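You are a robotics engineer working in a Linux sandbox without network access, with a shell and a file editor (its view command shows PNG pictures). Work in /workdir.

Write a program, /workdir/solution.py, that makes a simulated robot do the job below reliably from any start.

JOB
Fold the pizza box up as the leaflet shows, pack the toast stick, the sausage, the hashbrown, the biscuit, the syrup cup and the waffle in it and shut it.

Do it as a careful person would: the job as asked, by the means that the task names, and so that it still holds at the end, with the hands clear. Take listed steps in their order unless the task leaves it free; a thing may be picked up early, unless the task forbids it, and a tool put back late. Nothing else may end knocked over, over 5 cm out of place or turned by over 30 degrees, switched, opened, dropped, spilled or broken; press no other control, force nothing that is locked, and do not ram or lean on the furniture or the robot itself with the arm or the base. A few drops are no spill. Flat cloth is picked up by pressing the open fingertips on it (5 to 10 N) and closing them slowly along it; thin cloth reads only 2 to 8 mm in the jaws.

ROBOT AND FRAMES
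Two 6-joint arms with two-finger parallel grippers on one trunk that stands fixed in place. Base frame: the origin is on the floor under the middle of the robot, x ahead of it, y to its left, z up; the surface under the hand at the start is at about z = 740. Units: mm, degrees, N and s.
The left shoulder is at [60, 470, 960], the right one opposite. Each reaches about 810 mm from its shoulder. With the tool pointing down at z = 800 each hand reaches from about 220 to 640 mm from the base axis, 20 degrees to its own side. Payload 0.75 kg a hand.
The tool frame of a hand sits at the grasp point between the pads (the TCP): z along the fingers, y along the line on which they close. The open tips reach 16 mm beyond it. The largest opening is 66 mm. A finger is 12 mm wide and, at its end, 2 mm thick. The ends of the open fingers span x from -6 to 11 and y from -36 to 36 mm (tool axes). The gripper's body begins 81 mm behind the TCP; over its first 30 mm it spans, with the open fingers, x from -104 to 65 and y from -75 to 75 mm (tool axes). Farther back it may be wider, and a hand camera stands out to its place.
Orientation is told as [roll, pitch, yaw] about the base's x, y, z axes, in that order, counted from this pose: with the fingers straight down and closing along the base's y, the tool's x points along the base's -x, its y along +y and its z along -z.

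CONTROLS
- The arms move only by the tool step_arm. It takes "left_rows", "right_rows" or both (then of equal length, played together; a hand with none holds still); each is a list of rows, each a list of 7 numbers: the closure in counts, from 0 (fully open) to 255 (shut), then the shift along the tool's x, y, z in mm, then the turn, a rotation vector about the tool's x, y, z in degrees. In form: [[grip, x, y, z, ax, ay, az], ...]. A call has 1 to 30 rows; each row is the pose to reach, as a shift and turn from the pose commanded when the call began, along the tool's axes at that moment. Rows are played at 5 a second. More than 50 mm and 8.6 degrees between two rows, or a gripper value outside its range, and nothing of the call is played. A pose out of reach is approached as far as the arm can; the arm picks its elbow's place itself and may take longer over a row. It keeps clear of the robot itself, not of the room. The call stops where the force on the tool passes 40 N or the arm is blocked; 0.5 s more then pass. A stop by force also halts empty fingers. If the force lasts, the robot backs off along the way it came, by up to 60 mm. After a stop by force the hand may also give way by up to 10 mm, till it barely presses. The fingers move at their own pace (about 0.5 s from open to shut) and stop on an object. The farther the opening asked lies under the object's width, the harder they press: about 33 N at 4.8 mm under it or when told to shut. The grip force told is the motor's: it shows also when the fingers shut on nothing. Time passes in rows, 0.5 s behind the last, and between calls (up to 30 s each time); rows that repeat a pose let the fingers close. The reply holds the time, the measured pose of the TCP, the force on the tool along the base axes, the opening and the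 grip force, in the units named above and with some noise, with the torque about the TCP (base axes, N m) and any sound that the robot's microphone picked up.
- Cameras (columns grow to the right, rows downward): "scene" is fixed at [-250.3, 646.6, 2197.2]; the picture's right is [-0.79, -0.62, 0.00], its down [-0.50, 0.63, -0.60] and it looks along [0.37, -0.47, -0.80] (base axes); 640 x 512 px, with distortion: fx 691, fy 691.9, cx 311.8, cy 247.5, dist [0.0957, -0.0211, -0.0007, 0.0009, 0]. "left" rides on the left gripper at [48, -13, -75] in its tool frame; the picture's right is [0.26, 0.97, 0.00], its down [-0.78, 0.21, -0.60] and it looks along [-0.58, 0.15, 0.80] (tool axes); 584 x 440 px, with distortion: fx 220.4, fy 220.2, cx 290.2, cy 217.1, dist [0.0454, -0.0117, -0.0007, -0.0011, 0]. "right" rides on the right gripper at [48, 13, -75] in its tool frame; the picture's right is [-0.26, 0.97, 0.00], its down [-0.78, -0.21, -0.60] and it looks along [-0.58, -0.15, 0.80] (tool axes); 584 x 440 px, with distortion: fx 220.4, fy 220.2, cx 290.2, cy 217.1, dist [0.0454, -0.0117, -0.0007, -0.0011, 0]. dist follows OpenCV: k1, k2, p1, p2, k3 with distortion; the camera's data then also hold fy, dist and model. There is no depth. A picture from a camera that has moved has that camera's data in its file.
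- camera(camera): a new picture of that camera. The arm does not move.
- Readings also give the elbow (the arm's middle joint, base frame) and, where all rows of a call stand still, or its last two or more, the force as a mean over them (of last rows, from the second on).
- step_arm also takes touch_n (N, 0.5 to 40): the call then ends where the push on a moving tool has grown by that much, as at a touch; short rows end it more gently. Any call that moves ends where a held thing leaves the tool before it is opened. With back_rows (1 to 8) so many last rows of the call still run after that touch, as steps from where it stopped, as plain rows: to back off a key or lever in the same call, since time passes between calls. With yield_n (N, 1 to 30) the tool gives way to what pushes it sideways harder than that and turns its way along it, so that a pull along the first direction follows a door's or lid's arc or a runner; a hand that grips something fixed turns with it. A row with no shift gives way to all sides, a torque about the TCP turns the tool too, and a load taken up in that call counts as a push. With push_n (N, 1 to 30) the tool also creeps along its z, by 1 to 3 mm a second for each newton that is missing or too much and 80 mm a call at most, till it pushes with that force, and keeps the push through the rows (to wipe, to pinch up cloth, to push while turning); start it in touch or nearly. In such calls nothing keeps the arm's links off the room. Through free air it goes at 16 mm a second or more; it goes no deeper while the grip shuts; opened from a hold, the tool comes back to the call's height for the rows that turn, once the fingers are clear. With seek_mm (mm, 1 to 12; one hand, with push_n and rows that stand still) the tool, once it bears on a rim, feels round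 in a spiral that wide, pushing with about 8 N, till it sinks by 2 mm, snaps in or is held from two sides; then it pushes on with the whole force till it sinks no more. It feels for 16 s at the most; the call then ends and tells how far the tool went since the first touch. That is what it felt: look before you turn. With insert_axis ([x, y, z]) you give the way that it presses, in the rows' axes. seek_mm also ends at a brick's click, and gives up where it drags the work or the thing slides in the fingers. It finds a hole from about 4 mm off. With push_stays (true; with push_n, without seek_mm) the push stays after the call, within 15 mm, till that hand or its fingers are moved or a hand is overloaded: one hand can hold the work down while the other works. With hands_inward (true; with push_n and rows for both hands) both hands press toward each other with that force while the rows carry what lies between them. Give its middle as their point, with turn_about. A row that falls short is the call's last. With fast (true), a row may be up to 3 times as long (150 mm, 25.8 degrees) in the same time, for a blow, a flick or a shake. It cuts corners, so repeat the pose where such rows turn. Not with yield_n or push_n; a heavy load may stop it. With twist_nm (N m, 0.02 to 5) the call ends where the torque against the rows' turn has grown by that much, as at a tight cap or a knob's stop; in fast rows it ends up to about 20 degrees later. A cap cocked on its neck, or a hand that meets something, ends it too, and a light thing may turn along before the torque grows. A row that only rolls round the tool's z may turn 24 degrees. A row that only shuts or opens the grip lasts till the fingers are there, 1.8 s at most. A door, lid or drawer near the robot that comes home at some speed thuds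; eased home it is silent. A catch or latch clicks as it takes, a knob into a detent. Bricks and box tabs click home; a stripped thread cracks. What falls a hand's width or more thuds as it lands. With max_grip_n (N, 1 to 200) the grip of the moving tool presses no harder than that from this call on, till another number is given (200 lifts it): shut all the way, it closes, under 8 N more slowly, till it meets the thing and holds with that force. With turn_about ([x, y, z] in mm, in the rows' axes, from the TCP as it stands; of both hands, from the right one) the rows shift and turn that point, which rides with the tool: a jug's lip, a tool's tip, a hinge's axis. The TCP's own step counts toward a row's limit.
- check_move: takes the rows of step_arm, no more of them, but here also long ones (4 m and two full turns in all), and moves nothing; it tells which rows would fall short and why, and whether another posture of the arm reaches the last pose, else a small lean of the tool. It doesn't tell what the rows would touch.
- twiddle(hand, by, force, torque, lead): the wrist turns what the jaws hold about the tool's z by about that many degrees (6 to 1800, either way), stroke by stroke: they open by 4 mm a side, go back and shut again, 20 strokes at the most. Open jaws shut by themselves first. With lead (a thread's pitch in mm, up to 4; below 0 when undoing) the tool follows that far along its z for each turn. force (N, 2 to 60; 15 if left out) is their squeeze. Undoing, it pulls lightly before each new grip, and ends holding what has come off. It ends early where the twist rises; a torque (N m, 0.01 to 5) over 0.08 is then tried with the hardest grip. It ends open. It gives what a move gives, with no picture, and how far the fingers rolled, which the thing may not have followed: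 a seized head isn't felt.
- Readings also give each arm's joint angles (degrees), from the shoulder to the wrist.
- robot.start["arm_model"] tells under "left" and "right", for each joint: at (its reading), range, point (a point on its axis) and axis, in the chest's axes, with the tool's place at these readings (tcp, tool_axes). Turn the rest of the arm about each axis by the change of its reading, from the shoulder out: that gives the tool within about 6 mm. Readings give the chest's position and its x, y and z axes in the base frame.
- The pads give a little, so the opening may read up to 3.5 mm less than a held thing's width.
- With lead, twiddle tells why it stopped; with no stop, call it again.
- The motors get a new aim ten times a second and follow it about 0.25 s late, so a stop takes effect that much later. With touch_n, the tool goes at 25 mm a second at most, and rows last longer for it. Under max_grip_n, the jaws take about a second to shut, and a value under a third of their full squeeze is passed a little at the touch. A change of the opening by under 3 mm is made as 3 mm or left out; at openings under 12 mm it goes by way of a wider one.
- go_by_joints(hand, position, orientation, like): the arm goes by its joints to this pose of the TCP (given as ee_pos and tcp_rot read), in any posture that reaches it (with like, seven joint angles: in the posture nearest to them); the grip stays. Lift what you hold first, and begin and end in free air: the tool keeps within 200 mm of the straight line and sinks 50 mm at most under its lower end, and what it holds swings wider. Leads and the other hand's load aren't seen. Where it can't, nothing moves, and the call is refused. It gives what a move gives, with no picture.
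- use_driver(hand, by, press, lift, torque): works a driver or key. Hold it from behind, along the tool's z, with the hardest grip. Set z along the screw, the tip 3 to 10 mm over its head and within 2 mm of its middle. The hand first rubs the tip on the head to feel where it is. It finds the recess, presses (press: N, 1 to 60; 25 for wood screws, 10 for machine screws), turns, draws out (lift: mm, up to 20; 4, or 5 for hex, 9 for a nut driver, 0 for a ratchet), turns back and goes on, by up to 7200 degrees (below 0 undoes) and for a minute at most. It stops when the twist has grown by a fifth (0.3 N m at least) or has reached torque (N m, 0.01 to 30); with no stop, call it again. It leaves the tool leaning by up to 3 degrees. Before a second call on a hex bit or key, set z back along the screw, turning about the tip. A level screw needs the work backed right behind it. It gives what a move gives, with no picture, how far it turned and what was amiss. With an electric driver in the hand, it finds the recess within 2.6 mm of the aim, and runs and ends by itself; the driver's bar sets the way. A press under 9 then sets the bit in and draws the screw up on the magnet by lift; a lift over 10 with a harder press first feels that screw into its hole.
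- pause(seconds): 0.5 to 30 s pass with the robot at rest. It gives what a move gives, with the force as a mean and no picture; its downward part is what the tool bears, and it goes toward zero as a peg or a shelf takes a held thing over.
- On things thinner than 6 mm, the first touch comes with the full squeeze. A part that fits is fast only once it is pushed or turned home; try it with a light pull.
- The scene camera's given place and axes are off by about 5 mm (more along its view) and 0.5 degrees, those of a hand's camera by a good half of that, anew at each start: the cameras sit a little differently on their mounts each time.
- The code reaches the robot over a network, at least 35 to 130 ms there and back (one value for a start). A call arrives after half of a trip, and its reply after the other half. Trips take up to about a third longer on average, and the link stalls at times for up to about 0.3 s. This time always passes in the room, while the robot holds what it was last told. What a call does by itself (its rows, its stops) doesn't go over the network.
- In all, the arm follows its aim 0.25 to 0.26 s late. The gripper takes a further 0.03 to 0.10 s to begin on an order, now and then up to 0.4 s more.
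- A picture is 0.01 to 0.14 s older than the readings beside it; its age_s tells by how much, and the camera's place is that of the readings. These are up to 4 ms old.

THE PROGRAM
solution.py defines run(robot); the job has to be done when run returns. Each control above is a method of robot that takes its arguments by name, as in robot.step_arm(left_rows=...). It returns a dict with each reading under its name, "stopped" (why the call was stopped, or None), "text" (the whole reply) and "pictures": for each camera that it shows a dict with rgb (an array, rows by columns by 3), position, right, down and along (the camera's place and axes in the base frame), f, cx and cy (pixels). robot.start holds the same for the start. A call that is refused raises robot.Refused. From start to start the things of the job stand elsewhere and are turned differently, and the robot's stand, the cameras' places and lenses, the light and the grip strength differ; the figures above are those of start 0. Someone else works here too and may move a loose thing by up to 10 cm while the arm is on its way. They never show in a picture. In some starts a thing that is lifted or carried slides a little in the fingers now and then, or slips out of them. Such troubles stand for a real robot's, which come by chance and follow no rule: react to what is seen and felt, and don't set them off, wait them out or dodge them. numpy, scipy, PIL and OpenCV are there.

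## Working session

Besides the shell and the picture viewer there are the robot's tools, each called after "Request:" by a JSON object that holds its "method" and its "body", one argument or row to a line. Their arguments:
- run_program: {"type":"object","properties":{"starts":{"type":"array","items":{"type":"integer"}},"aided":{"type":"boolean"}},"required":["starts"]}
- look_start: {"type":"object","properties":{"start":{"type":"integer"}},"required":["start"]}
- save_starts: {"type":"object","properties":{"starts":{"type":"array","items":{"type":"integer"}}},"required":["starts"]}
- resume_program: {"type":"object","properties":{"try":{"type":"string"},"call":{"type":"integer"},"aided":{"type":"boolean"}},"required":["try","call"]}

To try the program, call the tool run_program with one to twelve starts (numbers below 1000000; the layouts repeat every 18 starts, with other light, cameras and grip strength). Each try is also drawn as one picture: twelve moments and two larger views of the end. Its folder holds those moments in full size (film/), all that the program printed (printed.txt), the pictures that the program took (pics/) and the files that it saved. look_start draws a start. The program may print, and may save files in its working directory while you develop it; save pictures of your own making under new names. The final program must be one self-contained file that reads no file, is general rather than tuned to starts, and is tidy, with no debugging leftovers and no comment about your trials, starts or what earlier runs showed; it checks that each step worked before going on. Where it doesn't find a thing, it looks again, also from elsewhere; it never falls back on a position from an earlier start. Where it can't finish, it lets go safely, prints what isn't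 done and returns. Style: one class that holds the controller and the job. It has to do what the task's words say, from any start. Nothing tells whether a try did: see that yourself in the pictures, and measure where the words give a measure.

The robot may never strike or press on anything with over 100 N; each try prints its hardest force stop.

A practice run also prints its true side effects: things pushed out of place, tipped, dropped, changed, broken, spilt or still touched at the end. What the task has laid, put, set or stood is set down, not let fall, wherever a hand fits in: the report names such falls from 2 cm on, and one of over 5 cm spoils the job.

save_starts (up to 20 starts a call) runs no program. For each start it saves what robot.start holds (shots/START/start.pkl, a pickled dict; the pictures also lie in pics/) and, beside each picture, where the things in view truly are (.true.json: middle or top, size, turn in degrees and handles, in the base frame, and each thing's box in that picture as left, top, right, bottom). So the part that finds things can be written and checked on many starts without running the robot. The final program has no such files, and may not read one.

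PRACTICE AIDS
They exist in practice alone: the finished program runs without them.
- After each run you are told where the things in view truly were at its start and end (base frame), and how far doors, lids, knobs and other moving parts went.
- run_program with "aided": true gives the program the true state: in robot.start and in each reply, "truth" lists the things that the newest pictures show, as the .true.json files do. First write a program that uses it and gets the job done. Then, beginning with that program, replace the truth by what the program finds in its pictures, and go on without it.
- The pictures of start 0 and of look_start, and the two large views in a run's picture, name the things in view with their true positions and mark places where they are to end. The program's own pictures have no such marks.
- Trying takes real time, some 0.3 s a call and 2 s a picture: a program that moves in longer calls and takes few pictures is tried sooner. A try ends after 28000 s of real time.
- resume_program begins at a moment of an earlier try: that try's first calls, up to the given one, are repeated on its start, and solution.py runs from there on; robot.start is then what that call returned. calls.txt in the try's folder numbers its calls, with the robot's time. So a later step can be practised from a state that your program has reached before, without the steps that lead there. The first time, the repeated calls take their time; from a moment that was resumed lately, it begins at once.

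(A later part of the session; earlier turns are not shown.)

```bash
cd /workdir; ls runs | tail -15; wc -l src/*.py; cat src/x_job.py
```

```text
078_start247
078_start248
078_start249
079_start234
079_start235
079_start236
079_start242
079_start243
079_start247
079_start248
079_start255
079_start259
079_start262
079_start264
079_start268
   344 src/a_head.py
   277 src/b_motion.py
   334 src/c_vision.py
   160 src/c_wplace.py
   287 src/d_fold.py
   363 src/e_walls.py
   332 src/f_food.py
   106 src/x_job.py
   160 src/z_dev.py
  2363 total

    # ------------------------------------------------------------------ the job

    def get_ready(self):
        """Finds the blank and the board and maps the table, from pictures with the arms in three places."""
        for hand in HANDS:
            self.anchor(hand)
        pictures = [self.shoot("scene")]
        for places in (dict(PARKED, right=ASIDE), PARKED):
            self.play({hand: self.track(hand, [(places[hand], DOWN)], 45) for hand in HANDS})
            pictures.append(self.shoot("scene"))
        _, self.state[BOX], best = max(((*self.find_blank(picture), picture) for picture in pictures), key=lambda found: found[0])
        self.forget(BOX, [15, 15, 3])
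        self.learn_colours(pictures)
        self.observe(best)
        self.map_table(pictures)
        self.find_board(pictures[-1])

    def survey_right(self):
        """Learns how the right hand and its camera sit, from views of the blank."""
        pictures = []
        for (x, y, z), along, yaw in (((-20, -300, 130), (0, 0, -1), 10), ((-20, -200, 130), (0, -0.3, -1), 80),
                                      ((-50, -60, 130), (0.3, 0, -1), 0), ((0, -60, 130), (0, 0.3, -1), -70),
                                      ((-90, -120, 70), (0, 0, -1), 90)):
            tip = self.at(x, y, z)
            self.travel("right", tip + X * excess(BEAM + 110 - tip[0]), self.tool(along, turn(Z * yaw) @ Y), height=0)
            pictures.append(self.shoot("right"))
        self.calibrate(pictures)

    def fold_sides(self):
        self.fold_all(self.stand_up, self.crease_cost, [(side, along) for side in SIDES for along in (-60, 0, 65)])

    def fold_ears(self):
        self.relocate()
        self.fold_all(self.fold_ear, self.ear_cost, [
            (f"{side} {end} ear", (s, e)) for side, s in SIDES.items() for end, e in (("front", 1), ("back", -1))])

    def fold_front_wall(self):
        self.fold_all(self.stand_up, self.crease_cost, [("inner", 0)])
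        self.attempt(self.close_front, tries=5)
        self.attempt(self.relocate, tries=2)

    def close_front(self):
        for side, s in SIDES.items():
            if side not in self.squared:
                self.make_room(lambda spot: self.upright_cost(spot(s * 99, -30), 90))
            if side not in self.squared:
                self.shift(side, self.state[BOX].copy())
                self.relocate()
        self.make_room(self.front_cost)
        self.park("right")
        if "left" not in self.wood:
            self.survey_left()
        self.mark("ready")
        self.fold_front()
        for name, angle in TRAY.items():
            self.assume(name, angle, FIXED)

    def fold_wings(self):
        self.fold_all(self.stand_up, self.crease_cost,
                      [(side + " wing", along) for side in SIDES for along in (-225, -265, -305)])
        self.fold_all(self.stand_up, self.crease_cost, [("flap", 0)])

    def fold_back(self):
        self.make_room(self.back_cost)
        self.travel("right", self.at(0, -200, 150 + 130 * (self.lid_angle() > 15)), self.tool(-Z, Y))
        pinning = self.pin_tray()
        if self.lid_angle() < 15:
            for side in SIDES:
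                self.tuck_ear(side)
        self.raise_back()
        self.move("left", pinning(8), speed=4)
        self.move("left", pinning(75), speed=20)
        self.relocate()
        if self.lid_angle() < 35:
            raise Failed("the lid doesn't stay up")

    def shut(self):
        self.park("right")
        self.shut_lid()
        self.relocate()
        if self.lid_angle() < 172:
            raise Failed("the lid doesn't stay shut")

    def run(self):
        """Does the steps in turn; where one can't be done, says what is left."""
        steps = [("finding the blank", self.get_ready),
                 ("looking at the blank", partial(self.attempt, self.survey_right, tries=2)),
                 ("folding the side walls", self.fold_sides),
                 ("folding the ears", self.fold_ears),
                 ("folding the front wall", self.fold_front_wall),
                 ("folding the wings and the flap", self.fold_wings),
                 ("raising the back wall and the lid", partial(self.attempt, self.fold_back, tries=3)),
                 ("packing the foods", self.pack),
                 ("shutting the lid", partial(self.attempt, self.shut, tries=3))]
        for count, (_, step) in enumerate(steps):
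            if count < getattr(self, "stage", 0): continue  # dev
            try:
                step()
                self.stage = count + 1; self.mark(f"stage{count + 1}")
            except (Failed, self.robot.Refused) as trouble:
                with suppress(Failed, self.robot.Refused):
                    self.let_go()
                print(f"Stopped because {trouble}. Not done: " + ", ".join(name for name, _ in steps[count:]) + ".")
                return
        print("The box is folded, packed and shut.")
```

```bash
cd /workdir; cat src/f_food.py
```

```text
    # ------------------------------------------------------------------ finding the foods

    def solids(self, panels=CREASES, foods=()):
        """These panels and foods as slabs: axes, middles, sizes and corner radii."""
        poses, slabs = panel_poses(self.state), []
        for name in panels:
            low, high = np.min(PANELS[name][3], 0), np.max(PANELS[name][3], 0)
            rotation, shift = poses[name]
            slabs.append((rotation, rotation @ vec(*(low + high) / 2, CARD / 2) + shift, vec(*high - low, CARD), 0))
        for name in foods:
            pose, (size, corner, *_) = self.things[name], THINGS[name]
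            slabs.append((turn(Z * pose[3]), pose[:3] + Z * size[2] / 2, size, corner))
        return [np.array(part, float) for part in zip(*slabs)]

    def ground(self, place):
        """The height of what lies under a place: the box's floor, the board or the table."""
        if np.abs(self.local(vec(*place[:2], 0))[:2]).max() < 98:
            return TABLE + CARD
        board, size = self.things["board"], THINGS["board"].size
        return TABLE + size[2] * (outline_distance((vec(*place[:2], 0) - board[:3]) @ turn(Z * board[3]), size, 0) < 0)

    @staticmethod
    def colours(rgb, blur):
        """A picture's redness, yellowness and brightness."""
        red, green, blue = cv2.split(np.log(cv2.GaussianBlur(rgb.astype(np.float32), (0, 0), blur) + 8))
        return np.stack([red - green, green - blue, green], -1)

    def match(self, name, picture, near, span):
        """The best match, within a span of a place, of a thing that lies at that place's height: score and pose.

        It goes by the thing's colour and grain, by the edge of its top and by the waffle's pockets.
        """
        (size, corner, tint, grain, glares, brim), wood = THINGS[name], self.wood[picture["name"]]
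        scale = 5.0 if name == "board" else 2.5 if span > 30 else 1.25
        half = int(np.hypot(*size[:2]) / 2 / scale) + 5
        origin = near[:2] - span - half * scale
        view = self.top_view(picture, near[2] + brim, origin, [2 * (span + half * scale)] * 2, scale)
        sharp = self.colours(view, 1.2 / scale)
        colours = np.minimum(self.colours(view, 1.6 / scale) - wood, VIVID)

        def likeness(colour, spread):
            return np.exp(-0.5 * (((colours - np.minimum(colour, VIVID)) / spread) ** 2).sum(-1))

        alike = (np.max([likeness(glazed(tint, wood, glare), (0.075, 0.2, 0.45)) for glare in glares], 0)
                 * (1 - likeness(0, (0.06, 0.09, 0.3))))
        relief = (sharp - self.colours(view, 4 / scale))[..., 2]
        rough = cv2.GaussianBlur(np.abs(relief), (0, 0), 6 / scale)[half:-half, half:-half]
        unlike = 0.25 * excess(np.abs(np.log((rough + 0.01) / (grain + 0.01))) - 0.45) * (name != "board")
        features = np.float32(np.dstack([alike, *edge_ways(sharp / EDGE_STEP / scale), np.tanh(relief / 0.15)]))
        grid = np.stack(np.meshgrid(*[np.arange(-half, half + 1) * scale] * 2, indexing="ij"), -1)
        best = (-np.inf,)
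        for yaw in np.arange(0, symmetry(name), 3 if symmetry(name) > 15 else 15):
            places = grid @ turn(Z * yaw)[:2, :2]
            distance = outline_distance(places, size, corner)
            inside = np.clip(0.5 - distance / scale, 0, 1) * (distance > -28)
            rim, line = (distance > 1) & (distance < 5 + 2 * scale), np.exp(-(distance / scale) ** 2)
            pockets = np.cos(2 * np.pi / POCKET * places).sum(-1) * (distance < -2.5) * (name == "waffle")
            model = np.dstack([inside / inside.sum() - rim / rim.sum(), *0.5 * edge_ways(9 * distance[..., None]) * line / line.sum(),
                               0.6 * pockets / inside.sum()])
            score = cv2.matchTemplate(features, np.float32(model), cv2.TM_CCORR) - unlike
            row, column = np.unravel_index(score.argmax(), score.shape)
            best = max(best, (score.max(), yaw, row, column))
        score, yaw, row, column = best
        return score, vec(*origin + (vec(row, column) + half) * scale, near[2], yaw)

    def sight(self, name, picture, near, span):
        """Looks for a food in a picture, about a place; notes where it lies and tells whether it was seen."""
        score, pose = self.match(name, picture, vec(*near[:2], self.ground(near)), span)
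        score, pose = self.match(name, picture, vec(*pose[:2], self.ground(pose)), 25)
        self.spotted(name, picture, score, pose)
        seen = score > max(0.48, *(self.match(other, picture, pose, 25)[0] for other in PACKING if other != name))
        if seen:
            self.things[name] = pose
        return seen

    def find_board(self, picture):
        """Finds the board by the foods that lie on it."""
        above = vec(470, 60, TABLE + THINGS["board"].size[2])
        middle = np.median([self.match(name, picture, above, 450)[1] for name in PACKING], 0)
        self.things["board"] = self.match("board", picture, vec(*middle[:2], TABLE), 100)[1]

    def sight_closely(self, hand, name, near):
        """Looks for a food under a hand. Glare may hide it, so the hand also looks from a little aside."""
        tip, tool = forward(hand, self.aim[hand])
        inward = unit((SHOULDER[hand] - tip) * [1, 1, 0])
        for aside in (0 * Z, 45 * inward + 10 * Z, 25 * inward + 45 * np.cross(Z, inward) + 25 * Z):
            if aside.any():
                self.move(hand, (tip + aside, tool))
            if self.sight(name, self.shoot(hand), near, 125):
                return
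        if not self.sight(name, self.shoot("scene"), near, 125):
            raise Failed(f"the {name} isn't where it was")

    def sight_tray(self, picture):
        """Finds the box as this picture's camera sees it."""
        self.forget(BOX, [6, 6, 2])
        self.observe(picture, least=30)

    def survey_foods(self, names):
        """Finds the board and these foods anywhere within reach: with the scene camera, else with the left hand's."""
        for hand in HANDS:
            self.park(hand)
        picture, middle = self.shoot("scene"), vec(470, 60, TABLE)
        try:
            self.sight_tray(picture)
        except Failed:
            self.relocate()
            self.park("right")
        score, board = self.match("board", picture, self.things["board"], 110)
        if score > 0.5:
            self.things["board"] = board
        missing = [name for name in names if not self.sight(name, picture, middle, 450)]
        tray, board = self.at(0, 0, 0), self.things["board"][:3]
        for place in (tray, (tray + board) / 2, board):
            if missing:
                self.overlook(place)
                picture = self.shoot("left")
                missing = [name for name in missing if not self.sight(name, picture, place, 190)]
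        if missing:
            raise Failed(f"the {missing[0]} can't be found")

    def overlook(self, place):
        """Brings the left hand's camera over a place, or as near to it as it gets."""
        radial = (place - SHOULDER["left"]) * [1, 1, 0]
        tip = SHOULDER["left"] + unit(radial) * np.clip(np.linalg.norm(radial) + 15, 330, 625)
        heading = np.degrees(np.arctan2(radial[1], radial[0]))
        self.travel("left", vec(max(tip[0], BEAM + 90), tip[1], TABLE + 150),
                    turn(Z * heading) @ turn(Y * -16) @ DOWN, OPEN)

    # ------------------------------------------------------------------ packing

    @staticmethod
    def holding(name, pose, grip, height=0.0):
        """The hand's pose when it holds a food: turned about it, leaning along it and rolled across it."""
        (yaw, lean, roll), (_, width, thickness) = grip, THINGS[name].size
        tool = turn(Z * (pose[3] + yaw)) @ turn(X * roll) @ turn(Y * lean) @ DOWN
        lowest = 4 + abs(lean) / 14 + abs(tool[2, 1]) * width / 2
        return pose[:3] + Z * (thickness / 2 + height) + tool[:, 2] * (thickness / 2 - lowest) / -tool[2, 2], tool

    def grips(self, hand, name, pose, spare):
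        """For each lean, a hand's cheapest grip on a food at a pose, with its cost. The jaws are that much
        wider than the food."""
        solids = self.solids(foods=[other for other in PACKING if other != name])
        width = THINGS[name].size[1]
        rolls = np.array([0, 1, -1] if symmetry(name) > 15 else [0]) * min(350 / width, 13)

        def cost(grip):
            tip, tool = self.holding(name, pose, grip)
            strain = self.strain(hand, [(tip, tool), (vec(*tip[:2], CARRY + 4), tool)], alone=True)
            if strain == np.inf:
                return strain
            gap = clearance(*arm_balls(hand, inverse(hand, tip, tool), min(width + spare, OPEN)), solids)
            return strain / 2 + abs(grip[1]) / 4 + 35 * bool(grip[2]) + 6 * excess(2 - gap) + 15 * excess(-3 - gap)

        return {lean: min((cost(grip), grip) for grip in product(range(0, 360, symmetry(name)), [lean], rolls))
                for lean in (0, 12, -12, 22, -22, 32, -32, 40)}

    @staticmethod
    def core(name, pose):
        """Balls that fill a food at a pose: their middles and their radius."""
        length, width, height = THINGS[name].size
        return pose[:3] + Z * height / 2 + np.outer([-1, 0, 1], turn(Z * pose[3])[:, 0] * (length - width) / 2), width / 2

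    def stopovers(self, name):
        """Free poses between the arms, where one can set a food down for the other."""
        length, width, _ = THINGS[name].size
        solids = self.solids(foods=[other for other in PACKING if other != name])
        places = sorted(product(range(280, 600, 30), range(-240, 241, 30)),
                        key=lambda place: max(np.hypot(*(place - SHOULDER[hand][:2])) for hand in HANDS))
        found = []
        for place, yaw in product(places, range(0, symmetry(name), 45)):
            pose, axes = vec(*place, self.ground(place), yaw), turn(Z * yaw)
            corners = [pose[:3] + axes @ vec(a * (length / 2 + 4), b * (width / 2 + 14), 0) for a, b in product((1, -1), (1, -1))]
            firm = pose[2] > TABLE or min(on_map(self.room, np.array(corners)).min(), on_map(self.support, np.array(corners)).min() - 25) > 0
            if firm and all(self.ground(corner) == pose[2] for corner in corners) and clearance(*self.core(name, pose), solids) > 14:
                found.append(pose)
                if len(found) == 30:
                    break
        return found

    def slot(self, name):
        return vec(*self.at(*PACKING[name], CARD), self.state[BOX][2] + 90)

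    def in_the_way(self, name, others):
        """Those of the other foods that lie in a food's place."""
        return {other for other in others
                if other != name and clearance(*self.core(name, self.slot(name)), self.solids((), [other])) < 1}

    def plan_transfer(self, name, waiting):
        """The cheapest way of bringing a food to its place, or to a stopover from which it can be brought there.
        There is none while another waiting food lies in that place."""
        def grips(pose, spare):
            return {hand: self.grips(hand, name, pose, spare) for hand in HANDS}

        def best(takes, puts, goal):
            return min((Transfer(cost + puts[hand][lean][0], name, hand, grip, puts[hand][lean][1], goal)
                        for hand in HANDS for lean, (cost, grip) in takes[hand].items()), key=lambda plan: plan.cost)

        if self.in_the_way(name, waiting):
            return Transfer(np.inf, name, *[None] * 4)
        takes, puts = grips(self.things[name], 16), grips(self.slot(name), 7)
        plans = [best(takes, puts, self.slot(name))]
        if plans[0].cost > 40 + sum(min(cost for hand in HANDS for cost, _ in ways[hand].values()) for ways in (takes, puts)):
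            for pose in self.stopovers(name):
                there = grips(pose, 16)
                first = best(takes, there, pose)
                plans.append(first._replace(cost=first.cost + 40 + best(there, puts, pose).cost))
        return min(plans, key=lambda plan: plan.cost)

    def next_transfer(self, names):
        """The plan for the first of these foods that is easy to pack, else for the easiest."""
        plans = []
        for name in names:
            plans.append(self.plan_transfer(name, names))
            if plans[-1].cost < 190:
                break
        plan = min(plans, key=lambda plan: plan.cost)
        if plan.cost == np.inf:
            raise Failed(f"the {plan.name} is out of reach")
        return plan

    def pick_up(self, plan):
        """Takes a food, unless the hand's camera shows that it doesn't lie where the plan has it; tells which."""
        name, hand = plan.name, plan.hand
        expected, width = self.things[name], THINGS[name].size[1]
        tip, tool = self.holding(name, expected, plan.take)
        self.travel(hand, vec(*tip[:2], CARRY + 4), tool, OPEN, height=CARRY + 4)
        self.sight_closely(hand, name, expected)
        pose = self.things[name]
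        pose[3] = expected[3] + wrap(pose[3] - expected[3], symmetry(name)) * (symmetry(name) > 15)
        holding = partial(self.holding, name, pose, plan.take)
        if np.linalg.norm(pose[:3] - expected[:3]) > 28 or abs(pose[3] - expected[3]) > 14 or not self.reaches(hand, *holding(), 1):
            return False
        self.move(hand, (*holding(45), min(width + 18, OPEN)), holding(26), speed=12)
        self.settle(hand)
        self.move(hand, holding(), speed=7)
        self.settle(hand, tries=2)
        self.squeeze = 4.0
        self.grip(hand, 0, rows=6)
        self.tell("gripped " + name, hand)
        if not 0.7 * width < self.opening(hand) < width + 6:
            raise Failed(f"the {name} isn't between the fingers")
        tip, tool = holding()
        corners = np.array(list(product((-0.5, 0.5), (-0.5, 0.5), (0, 1)))) * THINGS[name].size
        self.cargo = (pose[:3] + corners @ turn(Z * pose[3]).T - tip) @ tool
        return True

    def carry(self, hand, pose, name, grip):
        """Brings the food that a hand holds over a pose, sets it down there and rises."""
        holding = partial(self.holding, name, pose, grip)
        tip, tool = holding()
        self.travel(hand, vec(*tip[:2], CARRY), tool, height=CARRY)
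        self.move(hand, holding(55), holding(30), speed=12)
        self.settle(hand)
        self.move(hand, holding(1.5), speed=6)
        self.settle(hand, tries=2)
        self.tell("lowered " + name, hand)
        self.cargo, self.things[name] = self.cargo[:0], pose
        self.grip(hand, min(self.opening(hand) + 8, OPEN), rows=3)
        self.move(hand, holding(26), speed=7)
        self.move(hand, holding(55), (*holding(CARRY - pose[2]), OPEN), speed=15)

    def transfer(self, plan, laid):
        """Carries a food to its place in the box or to a stopover, and sees where it has come to lie; tells
        whether it was set down. A food already laid that turns out to be in that place must be laid anew first.
        On trouble, a food that is still held goes back to where it came from."""
        _, name, hand, take, put, goal = plan
        self.park(HANDS[hand == "left"])
        if np.array_equal(goal, self.slot(name)):
            tip, tool = self.holding(name, goal, put)
            self.travel(hand, vec(*tip[:2], CARRY + 25), tool, OPEN, height=CARRY + 25)
            picture = self.shoot(hand)
            with suppress(Failed):
                self.sight_tray(picture)
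            for other in laid:
                self.sight(other, picture, self.at(0, 0, 0), 90)
            goal = self.slot(name)
            if self.in_the_way(name, laid):
                laid -= self.in_the_way(name, laid)
                return False
        if not self.pick_up(plan):
            return False
        origin = self.things[name]
        try:
            self.move(hand, self.holding(name, origin, take, 20), speed=7)
            self.carry(hand, goal, name, put)
        except Failed:
            if len(self.cargo) and self.opening(hand) > 0.6 * THINGS[name].size[1]:
                self.carry(hand, origin, name, take)
            raise
        finally:
            self.cargo = self.cargo[:0]
        self.sight_closely(hand, name, goal)
        return True

    def packed(self, name, tolerance):
        """Whether a food lies that near to its place, and clear of where the wings and the flap go."""
        pose, (size, corner, *_) = self.things[name], THINGS[name]
        axes = turn(Z * (pose[3] - self.state[BOX][2]))[:2, :2]
        extent = np.abs(axes) @ (vec(*size[:2]) / 2 - corner) + corner
        return (np.linalg.norm(pose[:2] - self.slot(name)[:2]) < tolerance
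                and np.all(np.abs(self.local(pose[:3])[:2] + [0, 8]) + extent < [84, 94]))

    def pack(self):
        """Packs the foods one by one. Before each, the box and the waiting foods are looked for anew."""
        tries, laid = dict.fromkeys(PACKING, 0), set()

        def waiting():
            return [name for name in PACKING if name not in laid or not self.packed(name, 10 if tries[name] < 4 else 25)]

        def pack_next():
            self.survey_foods(waiting())
            if waiting():
                plan = self.next_transfer(waiting())
                self.log("plan", round(plan.cost), plan.name, plan.hand, vec(*plan.take), vec(*plan.put), self.local(plan.goal[:3]))
                tries[plan.name] += 1
                laid.discard(plan.name)
                if self.transfer(plan, laid):
                    laid.add(plan.name)
            if not waiting():
                self.park("right")
                self.overlook(self.at(0, 0, 0))
                picture = self.shoot("left")
                self.sight_tray(picture)
                for name in PACKING:
                    self.sight(name, picture, self.things[name], 30)

        while waiting():
            if max(tries[name] for name in waiting()) > 6:
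                raise Failed(f"the {max(waiting(), key=tries.get)} isn't packed")
            self.attempt(pack_next, tries=4)
```

```bash
cd /workdir; cat src/e_walls.py
```

```text
    # ------------------------------------------------------------------ the front wall

    def outside(self, sense, slant, y, z, lean, width):
        """The left hand's pose with its outer fingertip there, leaning out over the front wall and along it."""
        axes = turn(self.way(-lean, 0, 0)) @ turn(self.way(0, -slant, 0))
        across, along = axes @ self.way(0, 1, 0), axes @ -Z
        return (self.at(0, y, z) - across * width / 2,
                np.array([np.cross(across * sense, along), across * sense, along]).T, width)

    def holding_floor(self, height=0.0):
        """The right hand's pose with both fingertips on the back of the floor."""
        return self.at(0, -62, CARD + 1.5 + height), self.tool((0, 0.4, -1), (-1, 0, 0)), 56.0

    def front_cost(self, spot):
        """The cost of working on the front wall with the left hand, while the right one holds the floor."""
        wall = spot(0, 101.5)
        ahead, toward = spot(0, 102.5) - wall, SHOULDER["left"][:2] - wall
        reach = np.linalg.norm(toward, axis=1)
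        bearing = np.degrees(np.arctan2(ahead[:, 0] * toward[:, 1] - ahead[:, 1] * toward[:, 0], (ahead * toward).sum(1)))
        return (0.4 * excess(reach - 540) + 2 * excess(reach - 690) + 1.2 * excess(np.abs(bearing - 35) - 8)
                + 2 * excess(BEAM + 105 - np.minimum(wall[:, 0], spot(0, -100)[:, 0] + 10))
                + 3 * excess(15 - on_map(self.room, spot(0, 175))) + 3 * excess(25 - on_map(self.support, spot(0, 165))))

    def survey_left(self):
        """Learns how the left hand and its camera sit, from views of the box's front."""
        toward = (self.at(0, 100, 0) - SHOULDER["left"]) * [1, 1, 0]
        out, pictures = unit(toward), []
        for back, side, lean, yaw, height in ((150, 0, 10, 0, 170), (110, 50, 30, 60, 160), (110, -10, 30, -60, 160),
                                              (50, 20, 38, -90, 150), (50, 20, 38, 90, 150)):
            tip = SHOULDER["left"] + out * min(np.linalg.norm(toward) - back, 560 + 3.3 * lean) + np.cross(Z, out) * side
            tool = turn(np.cross(out, Z) * lean) @ turn(Z * (np.degrees(np.arctan2(out[1], out[0])) + yaw)) @ DOWN
            self.travel("left", vec(max(tip[0], BEAM + 130), tip[1], TABLE + height), tool, height=0)
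            pictures.append(self.shoot("left"))
        self.calibrate(pictures)

    def fold_front(self):
        """The left hand raises the front wall and bends the inner wall over the ears, while the right one holds the floor."""
        raised = int(self.state[FOLD["front"]] > 35)

        def arc(radius, angle):
            a = np.radians(angle)
            return 101.5 + radius * np.cos(a), 1.5 + radius * np.sin(a), np.interp(angle, [15, 85], [33 + 21 * raised, 54]), OPEN

        rise = [arc(*place) for place in ((49, 16), (48, 32), (47, 46), (45, 60), (44, 72), (43, 82), (42, 88))][raised:]
        way_in = [(y, z, *rise[0][2:]) for y, z in (
            ((185, 70), (165, 48)) if raised else ((200, 85), (190, 36), (176, 17), (165, 8)))]

        def cost(sense, slant):
            steps = way_in + [(158, 1, 33, OPEN), (140, 72, 33, 0)] * (not raised) + rise + [(103, 40, 52, 20), (150, 80, 50, 50)]
            return (self.strain("left", [self.outside(sense, slant, *step) for step in steps])
                    + abs(slant) / 2 + excess(BEAM + 105 + 1.7 * slant - self.at(0, 100, 0)[0]) / 2)

        sense, slant = min(product((1, -1), range(-16, 25, 4)), key=lambda way: cost(*way))
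        self.log("front", sense, slant, cost(sense, slant))
        if cost(sense, slant) == np.inf:
            raise Failed("the left hand can't reach the front wall")

        def outside(y, z, lean, width):
            return self.outside(sense, slant, y, z + self.table_felt, lean, width)

        def fingertip():
            """The outer fingertip's y and z."""
            return self.local(self.fingertips("left", sense)[1])[1:] - [0, self.table_felt]

        def go(step, inward=0.0, down=0.0, speed=4):
            self.state[BOX][:2] = (self.pose("right")[0] - held)[:2]
            self.move("left", (*outside(*step), self.way(0, -inward, -down)), speed=speed)
            self.tell(f"go {np.round(step)} {fingertip()}", "left")

        self.travel("left", *outside(*way_in[0]))
        with suppress(Failed):
            self.look("left")
        self.travel("right", *self.holding_floor(12))
        self.settle("right")
        self.press("right", self.holding_floor(), 18)
        held = self.pose("right")[0] - self.at(0, 0, 0)
        if self.state[FOLD["front"]] < 14:
            self.lift_front(outside)
        self.move("left", outside(*way_in[1]), speed=10)
        self.settle("left")
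        if not raised:
            self.move("left", *[outside(*step) for step in way_in[2:]], speed=6)
            self.press("left", outside(158, 1.2, 33, OPEN), 7)
            self.tell(f"under {fingertip()}", "left")
            if np.abs(fingertip() - [158, 1.2]).max() > 11:
                raise Failed("the left hand doesn't get under the front wall")
            self.table_felt += fingertip()[1] - 1.2
        for step in rise:
            go(step)
            self.strive("left")
        self.effort["left"][:] = 0
        for y in (101, 98, 95, 92):
            go((y, *rise[-1][1:]), 5)
            resistance = vec(*self.reading["left_contact_force"]) @ self.way(0, 1, 0)
            if resistance > 5.5:
                break
        else:
            raise Failed("the front wall isn't up")
        for name, angle in (("front", 52), ("top", 20), ("inner", 66)):
            self.assume(name, angle, 9)
        wall = fingertip()[0] + min(0.4 * (resistance - 5), 3)
        self.squeeze, down = 15.0, 0.0
        for width in (OPEN, 54, 45, 37, 30, 24, 20):
            go((wall, 41, 52, width), 3, down, speed=2)
            down = np.clip(down + 0.7 * (fingertip()[1] - 41) + 1.5, 0, 12)
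        if self.opening("left") > 34 or abs(fingertip()[0] - wall) > 9:
            raise Failed("the inner wall doesn't bend over")
        self.latch_front(outside, fingertip)

    def lift_front(self, outside):
        """Lifts the front wall by a light grip on the inner wall, so that a gap for a fingertip stays under it."""
        rotation, shift = panel_poses(self.state)["inner"]

        def pose(along, angle, width):
            """With the tip that far up the inner wall, and the front wall at that angle."""
            arm = self.local(rotation @ vec(0, 161.4 + along, CARD / 2) + shift) - vec(0, 101.5, CARD / 2)
            arm = turn(X * excess(angle - self.state[FOLD["front"]])) @ arm * (1 + angle / 800)
            _, y, z = vec(0, 101.5, CARD / 2) + arm + turn(X * -33) @ Y * width / 2
            return outside(y, z, 33, width)

        self.move("left", pose(72, 0, 38), speed=12)
        self.settle("left")
        self.move("left", pose(30, 0, 38), speed=7)
        self.squeeze = 5.0
        self.grip("left", 0, rows=6)
        self.tell("inner held", "left")
        if not 0.8 < self.opening("left") < 12:
            raise Failed("the inner wall isn't between the fingers")
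        self.move("left", *[pose(30, angle, 0) for angle in range(6, 43, 6)], speed=5)
        self.tell("lifted", "left")
        self.call("pause", seconds=8)
        self.move("left", pose(30, 32, 0), pose(30, 22, 0), pose(30, 20, 30), speed=5)
        self.tell("lift free", "left")
        self.squeeze = 200.0
        self.assume("front", 18, 7)

    def latch_front(self, outside, fingertip):
        """The right hand pushes the inner wall's foot to the slots; the left one presses it down till its tabs click.

        The left hand holds the wall near its top: a hold lower down would tip the box over.
        """
        wall = fingertip()[0]

        def pushing(y, z):
            return self.pushing(-X, 0, fingertip()[0] - 103 + y, z, 42, 44.0)

        def push(foot, outward, down):
            self.play({"right": self.track("right", [(*pushing(*foot), self.way(0, outward, -outward / 3))], 4, least=3),
                       "left": self.track("left", [(*outside(wall, 41, 52, 20), self.way(0, -3 - outward, -down))], 4, least=3)})
            self.tell(f"push {foot} {outward}"); self.tell(f"press {down} {fingertip()}", "left")

        self.clicks = 0
        self.move("left", (*outside(wall, 41, 52, 20), self.way(0, -3, -11)))
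        self.mark("clamped")
        self.move("right", self.holding_floor(4), speed=3)
        self.move("right", self.holding_floor(70), pushing(56, 84), speed=14)
        self.settle("right", tries=2)
        for foot, outward in (((58, 58), 0), ((60, 40), 1), ((68, 30), 3), ((77, 23), 5), ((85, 19), 7), ((93, 17), 7)):
            push(foot, outward, 10)
        self.squeeze = 200.0
        for outward in (7, 10, 13):
            for down in range(12, 46, 3):
                push((93, 17), outward, down)
                if self.clicks or np.linalg.norm(self.reading["left_contact_force"]) > 31:
                    break
            self.call("pause", seconds=3 if self.clicks else HOLD)
            push((93, 17), outward, 8)
            if self.clicks:
                break
        push((78, 22), 0, 4)
        self.move("right", pushing(26, 62), speed=14)
        y, z = fingertip()
        self.move("left", outside(y + 2, z, 52, 29), outside(y + 5, z, 52, 45), speed=1.5)
        self.tell("loose", "left")
        self.move("left", outside(150, 80, 50, 50), speed=12)
        if not self.clicks:
            raise Failed("the front wall's tabs aren't in their slots")

    # ------------------------------------------------------------------ the lid

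    def lid_pose(self, back, lid):
        """The lid's rotation and shift with the back wall and the lid folded that far."""
        state = self.state.copy()
        state[LID] = back, lid
        return panel_poses(state)["lid"]

    def back_cost(self, spot):
        """The cost of holding the tray with the left hand while the right one works on the lid."""
        reach = np.linalg.norm(spot(0, 20) - SHOULDER["left"][:2], axis=1)
        return (0.3 * excess(reach - 580) + 2 * excess(reach - 690) + 2 * excess(BEAM + 110 - spot(0, 20)[:, 0])
                + 3 * excess(90 - on_map(self.support, spot(0, 0)))
                + self.upright_cost(spot(88, -80), 0) + self.upright_cost(spot(-88, -80), 90)
                + np.minimum(*(self.upright_cost(spot(s * 92, 65), 90) + self.upright_cost(spot(s * 92, -330), 80)
                               for s in (1, -1))))

    def pin_tray(self):
        """The left hand presses both fingertips on the floor or, where it can't reach that, on the front wall's top."""
        def pose(sense, place, lean, yaw, height=0.0):
            return (self.at(*place) + Z * height,
                    turn(Z * yaw) @ turn(self.way(-lean, 0, 0)) @ self.tool(-Z, X * sense), OPEN)

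        def cost(way):
            strain = self.strain("left", [pose(*way, 70), pose(*way)])
            if strain == np.inf:
                return strain
            middles, radii = arm_balls("left", inverse("left", *pose(*way)[:2]), OPEN)
            gap = min(clearance(middles[6:], radii[6:], walls), (middles[:, 2] - radii)[12:].min() - TABLE - 22)
            rear = (self.local(middles)[:, 1] - radii)[12:17].min()  # the right hand works behind this
            return strain + 3 * excess(9 - gap) + 2 * excess(5 - rear) + abs(way[3]) / 10 + way[1][1] / 5 + 1.6 * way[1][2]

        walls = self.solids(["front", "inner", *SIDES])
        way = min([*product((1, -1), product((-20, 0, 20), (22, 34, 46), [CARD + 2]), (22, 30, 38), range(-30, 31, 10)),
                   *product((1, -1), [(0, 98, 58)], (25, 35, 45), (-5, 0, 5))], key=cost)
        self.log("pin tray", way)
        self.travel("left", *pose(*way, 12))
        self.settle("left")
        self.press("left", pose(*way), 20 if way[1][2] < 10 else 12)
        return partial(pose, *way)

    def tuck_ear(self, side):
        """Squeezes a back ear toward its side wall, so that it no longer sticks out over the back wall."""
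        s = SIDES[side]

        def pose(sense, angle, radius, height=0.0):
            cos, sin = np.cos(np.radians(angle)), np.sin(np.radians(angle))
            behind = self.at(s * (96.5 - radius * sin + 3 * cos), -98 - radius * cos - 3 * sin, 12 + height)
            outside = self.at(s * np.interp(angle, [80, 160], [120, 108]), -57, 12 + height)
            return self.spanning(behind + unit(outside - behind) * min(np.linalg.norm(outside - behind), OPEN),
                                 behind, -Z, sense)

        sweep = ((45, 24), (80, 27), (110, 31), (135, 35), (163, 38))
        pose = partial(pose, min((1, -1), key=lambda sense: self.strain("right", [pose(sense, *step) for step in sweep])))
        self.travel("right", *pose(*sweep[0], 55))
        self.settle("right")
        self.move("right", pose(*sweep[0]), speed=9)
        self.peek("behind ear")
        self.squeeze = 15.0
        self.move("right", *[pose(*step) for step in sweep[1:]], speed=5)
        self.peek("tucked")
        self.call("pause", seconds=HOLD)
        self.move("right", *[pose(*step) for step in sweep[-2:0:-1]], speed=8)
        self.move("right", pose(*sweep[1], 60), speed=20)
        self.peek("ear free")
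        self.state[FOLD[side + " back ear"]] = 92

    def raise_back(self):
        """Takes a wing between the fingers and bends first the back wall and then the lid, so that the lid stays up."""
        def pose(s, sense, back, lid, width=0.0, height=0.0):
            rotation, shift = self.lid_pose(back, lid)
            return (rotation @ vec(s * 90.5, -262, 22 + height) + shift,
                    rotation @ turn(X * 45) @ turn(Y * -3 * s) @ turn(Z * 90 * sense) @ DOWN, width)

        start = self.state[LID]
        up = list(np.linspace(start + [8, 3], (86, 3), 9))
        over = list(np.linspace(up[-1], (34, 58), 6)[1:])
        way = min(product((1, -1), (1, -1)), key=lambda way: self.strain(
            "right", [pose(*way, *angles) for angles in [start] + up + over]))
        self.log("wing", way, self.strain("right", [pose(*way, *angles) for angles in [start] + up + over]))
        pose = partial(pose, *way)
        self.travel("right", *pose(*start, 40, 45))
        self.settle("right")
        self.move("right", pose(*start, 40), speed=12)
        self.squeeze = 14.0
        self.grip("right", 0, rows=5)
        self.peek("wing held")
        if not 0.8 < self.opening() < 5:
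            raise Failed("the wing isn't between the fingers")
        self.expect_lid(35, 30)
        for swing in (up, over):
            for angles in swing:
                self.move("right", pose(*angles), speed=8)
                self.strive("right")
            self.call("pause", seconds=HOLD)
        self.move("right", pose(40, 40), pose(42, 26), speed=8)
        self.peek("lowered")
        self.grip("right", 30, rows=2)
        self.peek("let go")
        tip, tool, _ = pose(42, 26)
        self.move("right", (tip - tool[:, 2] * 70, tool), speed=15)
        self.peek("lid free")

    def lid_angle(self):
        """How far the lid has turned from the table; it is shut at 180."""
        return self.state[FOLD["back"]] + self.state[FOLD["lid"]]

    def expect_lid(self, back, lid):
        self.state[LID] = back, lid
        self.forget(LID, [5, 15])
        self.forget(BOX, [6, 6, 2])

    def pushing(self, closing, yaw, y, z, lean, width=0.0):
        """A hand's pose with its tip there, leaning back from it and then turned by a yaw."""
        return self.at(0, y, z), turn(Z * yaw) @ turn(self.way(lean, 0, 0)) @ self.tool(-Z, closing), width

    def push_lid(self, speed, **poses):
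        """Takes the lid one step on; tells whether it gave way, as it does unless it is caught on something."""
        tracks = {hand: self.track(hand, [pose], speed) for hand, pose in poses.items()}
        rows = max(map(len, tracks.values()))
        self.play({hand: self.track(hand, [pose], speed, least=rows) for hand, pose in poses.items()})
        miss = np.linalg.norm(self.pose("right")[0] - poses["right"][0])
        self.peek(f"push {self.local(poses['right'][0])[1:]} miss {miss:.1f}", "left")
        return miss < 5 or np.linalg.norm(self.reading["right_contact_force"]) < 11

    def shut_lid(self):
        """The right hand pushes the lid over and down, while the left one tucks the flap in behind the front wall.

        The push begins at the lid's crease and sets the back wall upright first: else the wings catch on the back ears.
        """
        rotation, shift = self.lid_pose(*self.state[LID])
        _, rear, top = self.local(rotation @ vec(0, -346, 0) + shift)
        arc = [(-101.5 - 66 * np.cos(np.radians(a)), 1.5 + 66 * np.sin(np.radians(a)), np.interp(a, [45, 92], [60, 42]))
               for a in np.linspace(np.clip(self.state[FOLD["back"]] + 10, 33, 70), 93, 6)]
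        approach = [(min(rear, arc[0][0]) - 40, 80, arc[0][2]), (arc[0][0] - 22, arc[0][1] + 2, arc[0][2])]
        over = arc + [(-84, 77, 35), (-57, 88, 25), (-20, 93, 20)]
        down = [(-8, 84, 20), (1, 76, 20), (6, 69, 20), (8, 55, 20)]
        tuck = [(138, 135), (108, 128), (97, 113), (81, 102), (82, 80), (83, 66), (89, 66)]
        ways = [(closing, yaw) for closing in (Y, -Y) for yaw in range(-45, 16, 15)]
        pushing = partial(self.pushing, *min(ways, key=lambda way: abs(way[1]) / 2 + self.strain(
            "right", [self.pushing(*way, *step) for step in approach + over + down], alone=True)))
        closing, yaw, lean = min(product((Y, -Y), range(-45, 46, 15), (-48, -40)), key=lambda way: abs(way[1]) / 3 + way[2] + self.strain(
            "left", [self.pushing(*way[:2], *place, way[2]) for place in tuck + [(105, 32)]], alone=True))
        guiding = partial(self.pushing, closing, yaw, lean=lean)
        self.log("shut", pushing.args, closing, yaw, lean, self.lid_angle(), self.strain("right", [pushing(*step) for step in approach + over + down], alone=True), self.strain("left", [guiding(*place) for place in tuck + [(105, 32)]], alone=True))
        self.squeeze = 10.0
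        self.travel("left", *guiding(*tuck[0]))
        with suppress(Failed):
            self.sight_tray(self.shoot("left"))
        self.move("left", guiding(130, 60), guiding(116, 32), speed=14)
        self.settle("left")
        self.move("left", guiding(106, 32), speed=4)
        self.travel("right", *pushing(*approach[0]), height=TABLE + min(top, 200) + 40)
        self.move("right", pushing(*approach[1]), speed=10)
        self.settle("right", tries=2)
        self.peek("behind", "left")
        self.expect_lid(80, 60)
        if not all(self.push_lid(6, right=pushing(*step)) for step in over):
            raise Failed("the lid is caught")
        self.move("left", guiding(135, 45), guiding(*tuck[0]), guiding(*tuck[1]), speed=14)
        for hand in HANDS:
            self.settle(hand, tries=2)
        self.snap("left", "before")
        self.move("left", guiding(*tuck[2]), guiding(*tuck[3]), speed=4)
        self.settle("left", tries=2)
        self.snap("left", "tucked"); self.tell("tucked", "left")
        depth = 0
        for step, (y, z) in zip(down, tuck[4:]):
            while not self.push_lid(3, right=pushing(*step), left=guiding(y - depth, z)):
                depth += 6
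                if depth > 18:
                    raise Failed("the flap is caught on the front wall")
            self.tell("guide", "left")
        self.snap("left", "in")
        self.move("left", guiding(110, 76), guiding(140, 110), speed=8)
        self.peek("left off", "left")
        self.press("right", pushing(*down[-1]), 6)
        self.peek("pressed", "left")
        self.call("pause", seconds=HOLD)
        self.move("right", pushing(8, 70, 20), speed=3)
        self.peek("eased", "left")
        self.move("right", pushing(-20, 160, 20), speed=15)
        self.peek("released", "left")
        self.expect_lid(88, 91)
```

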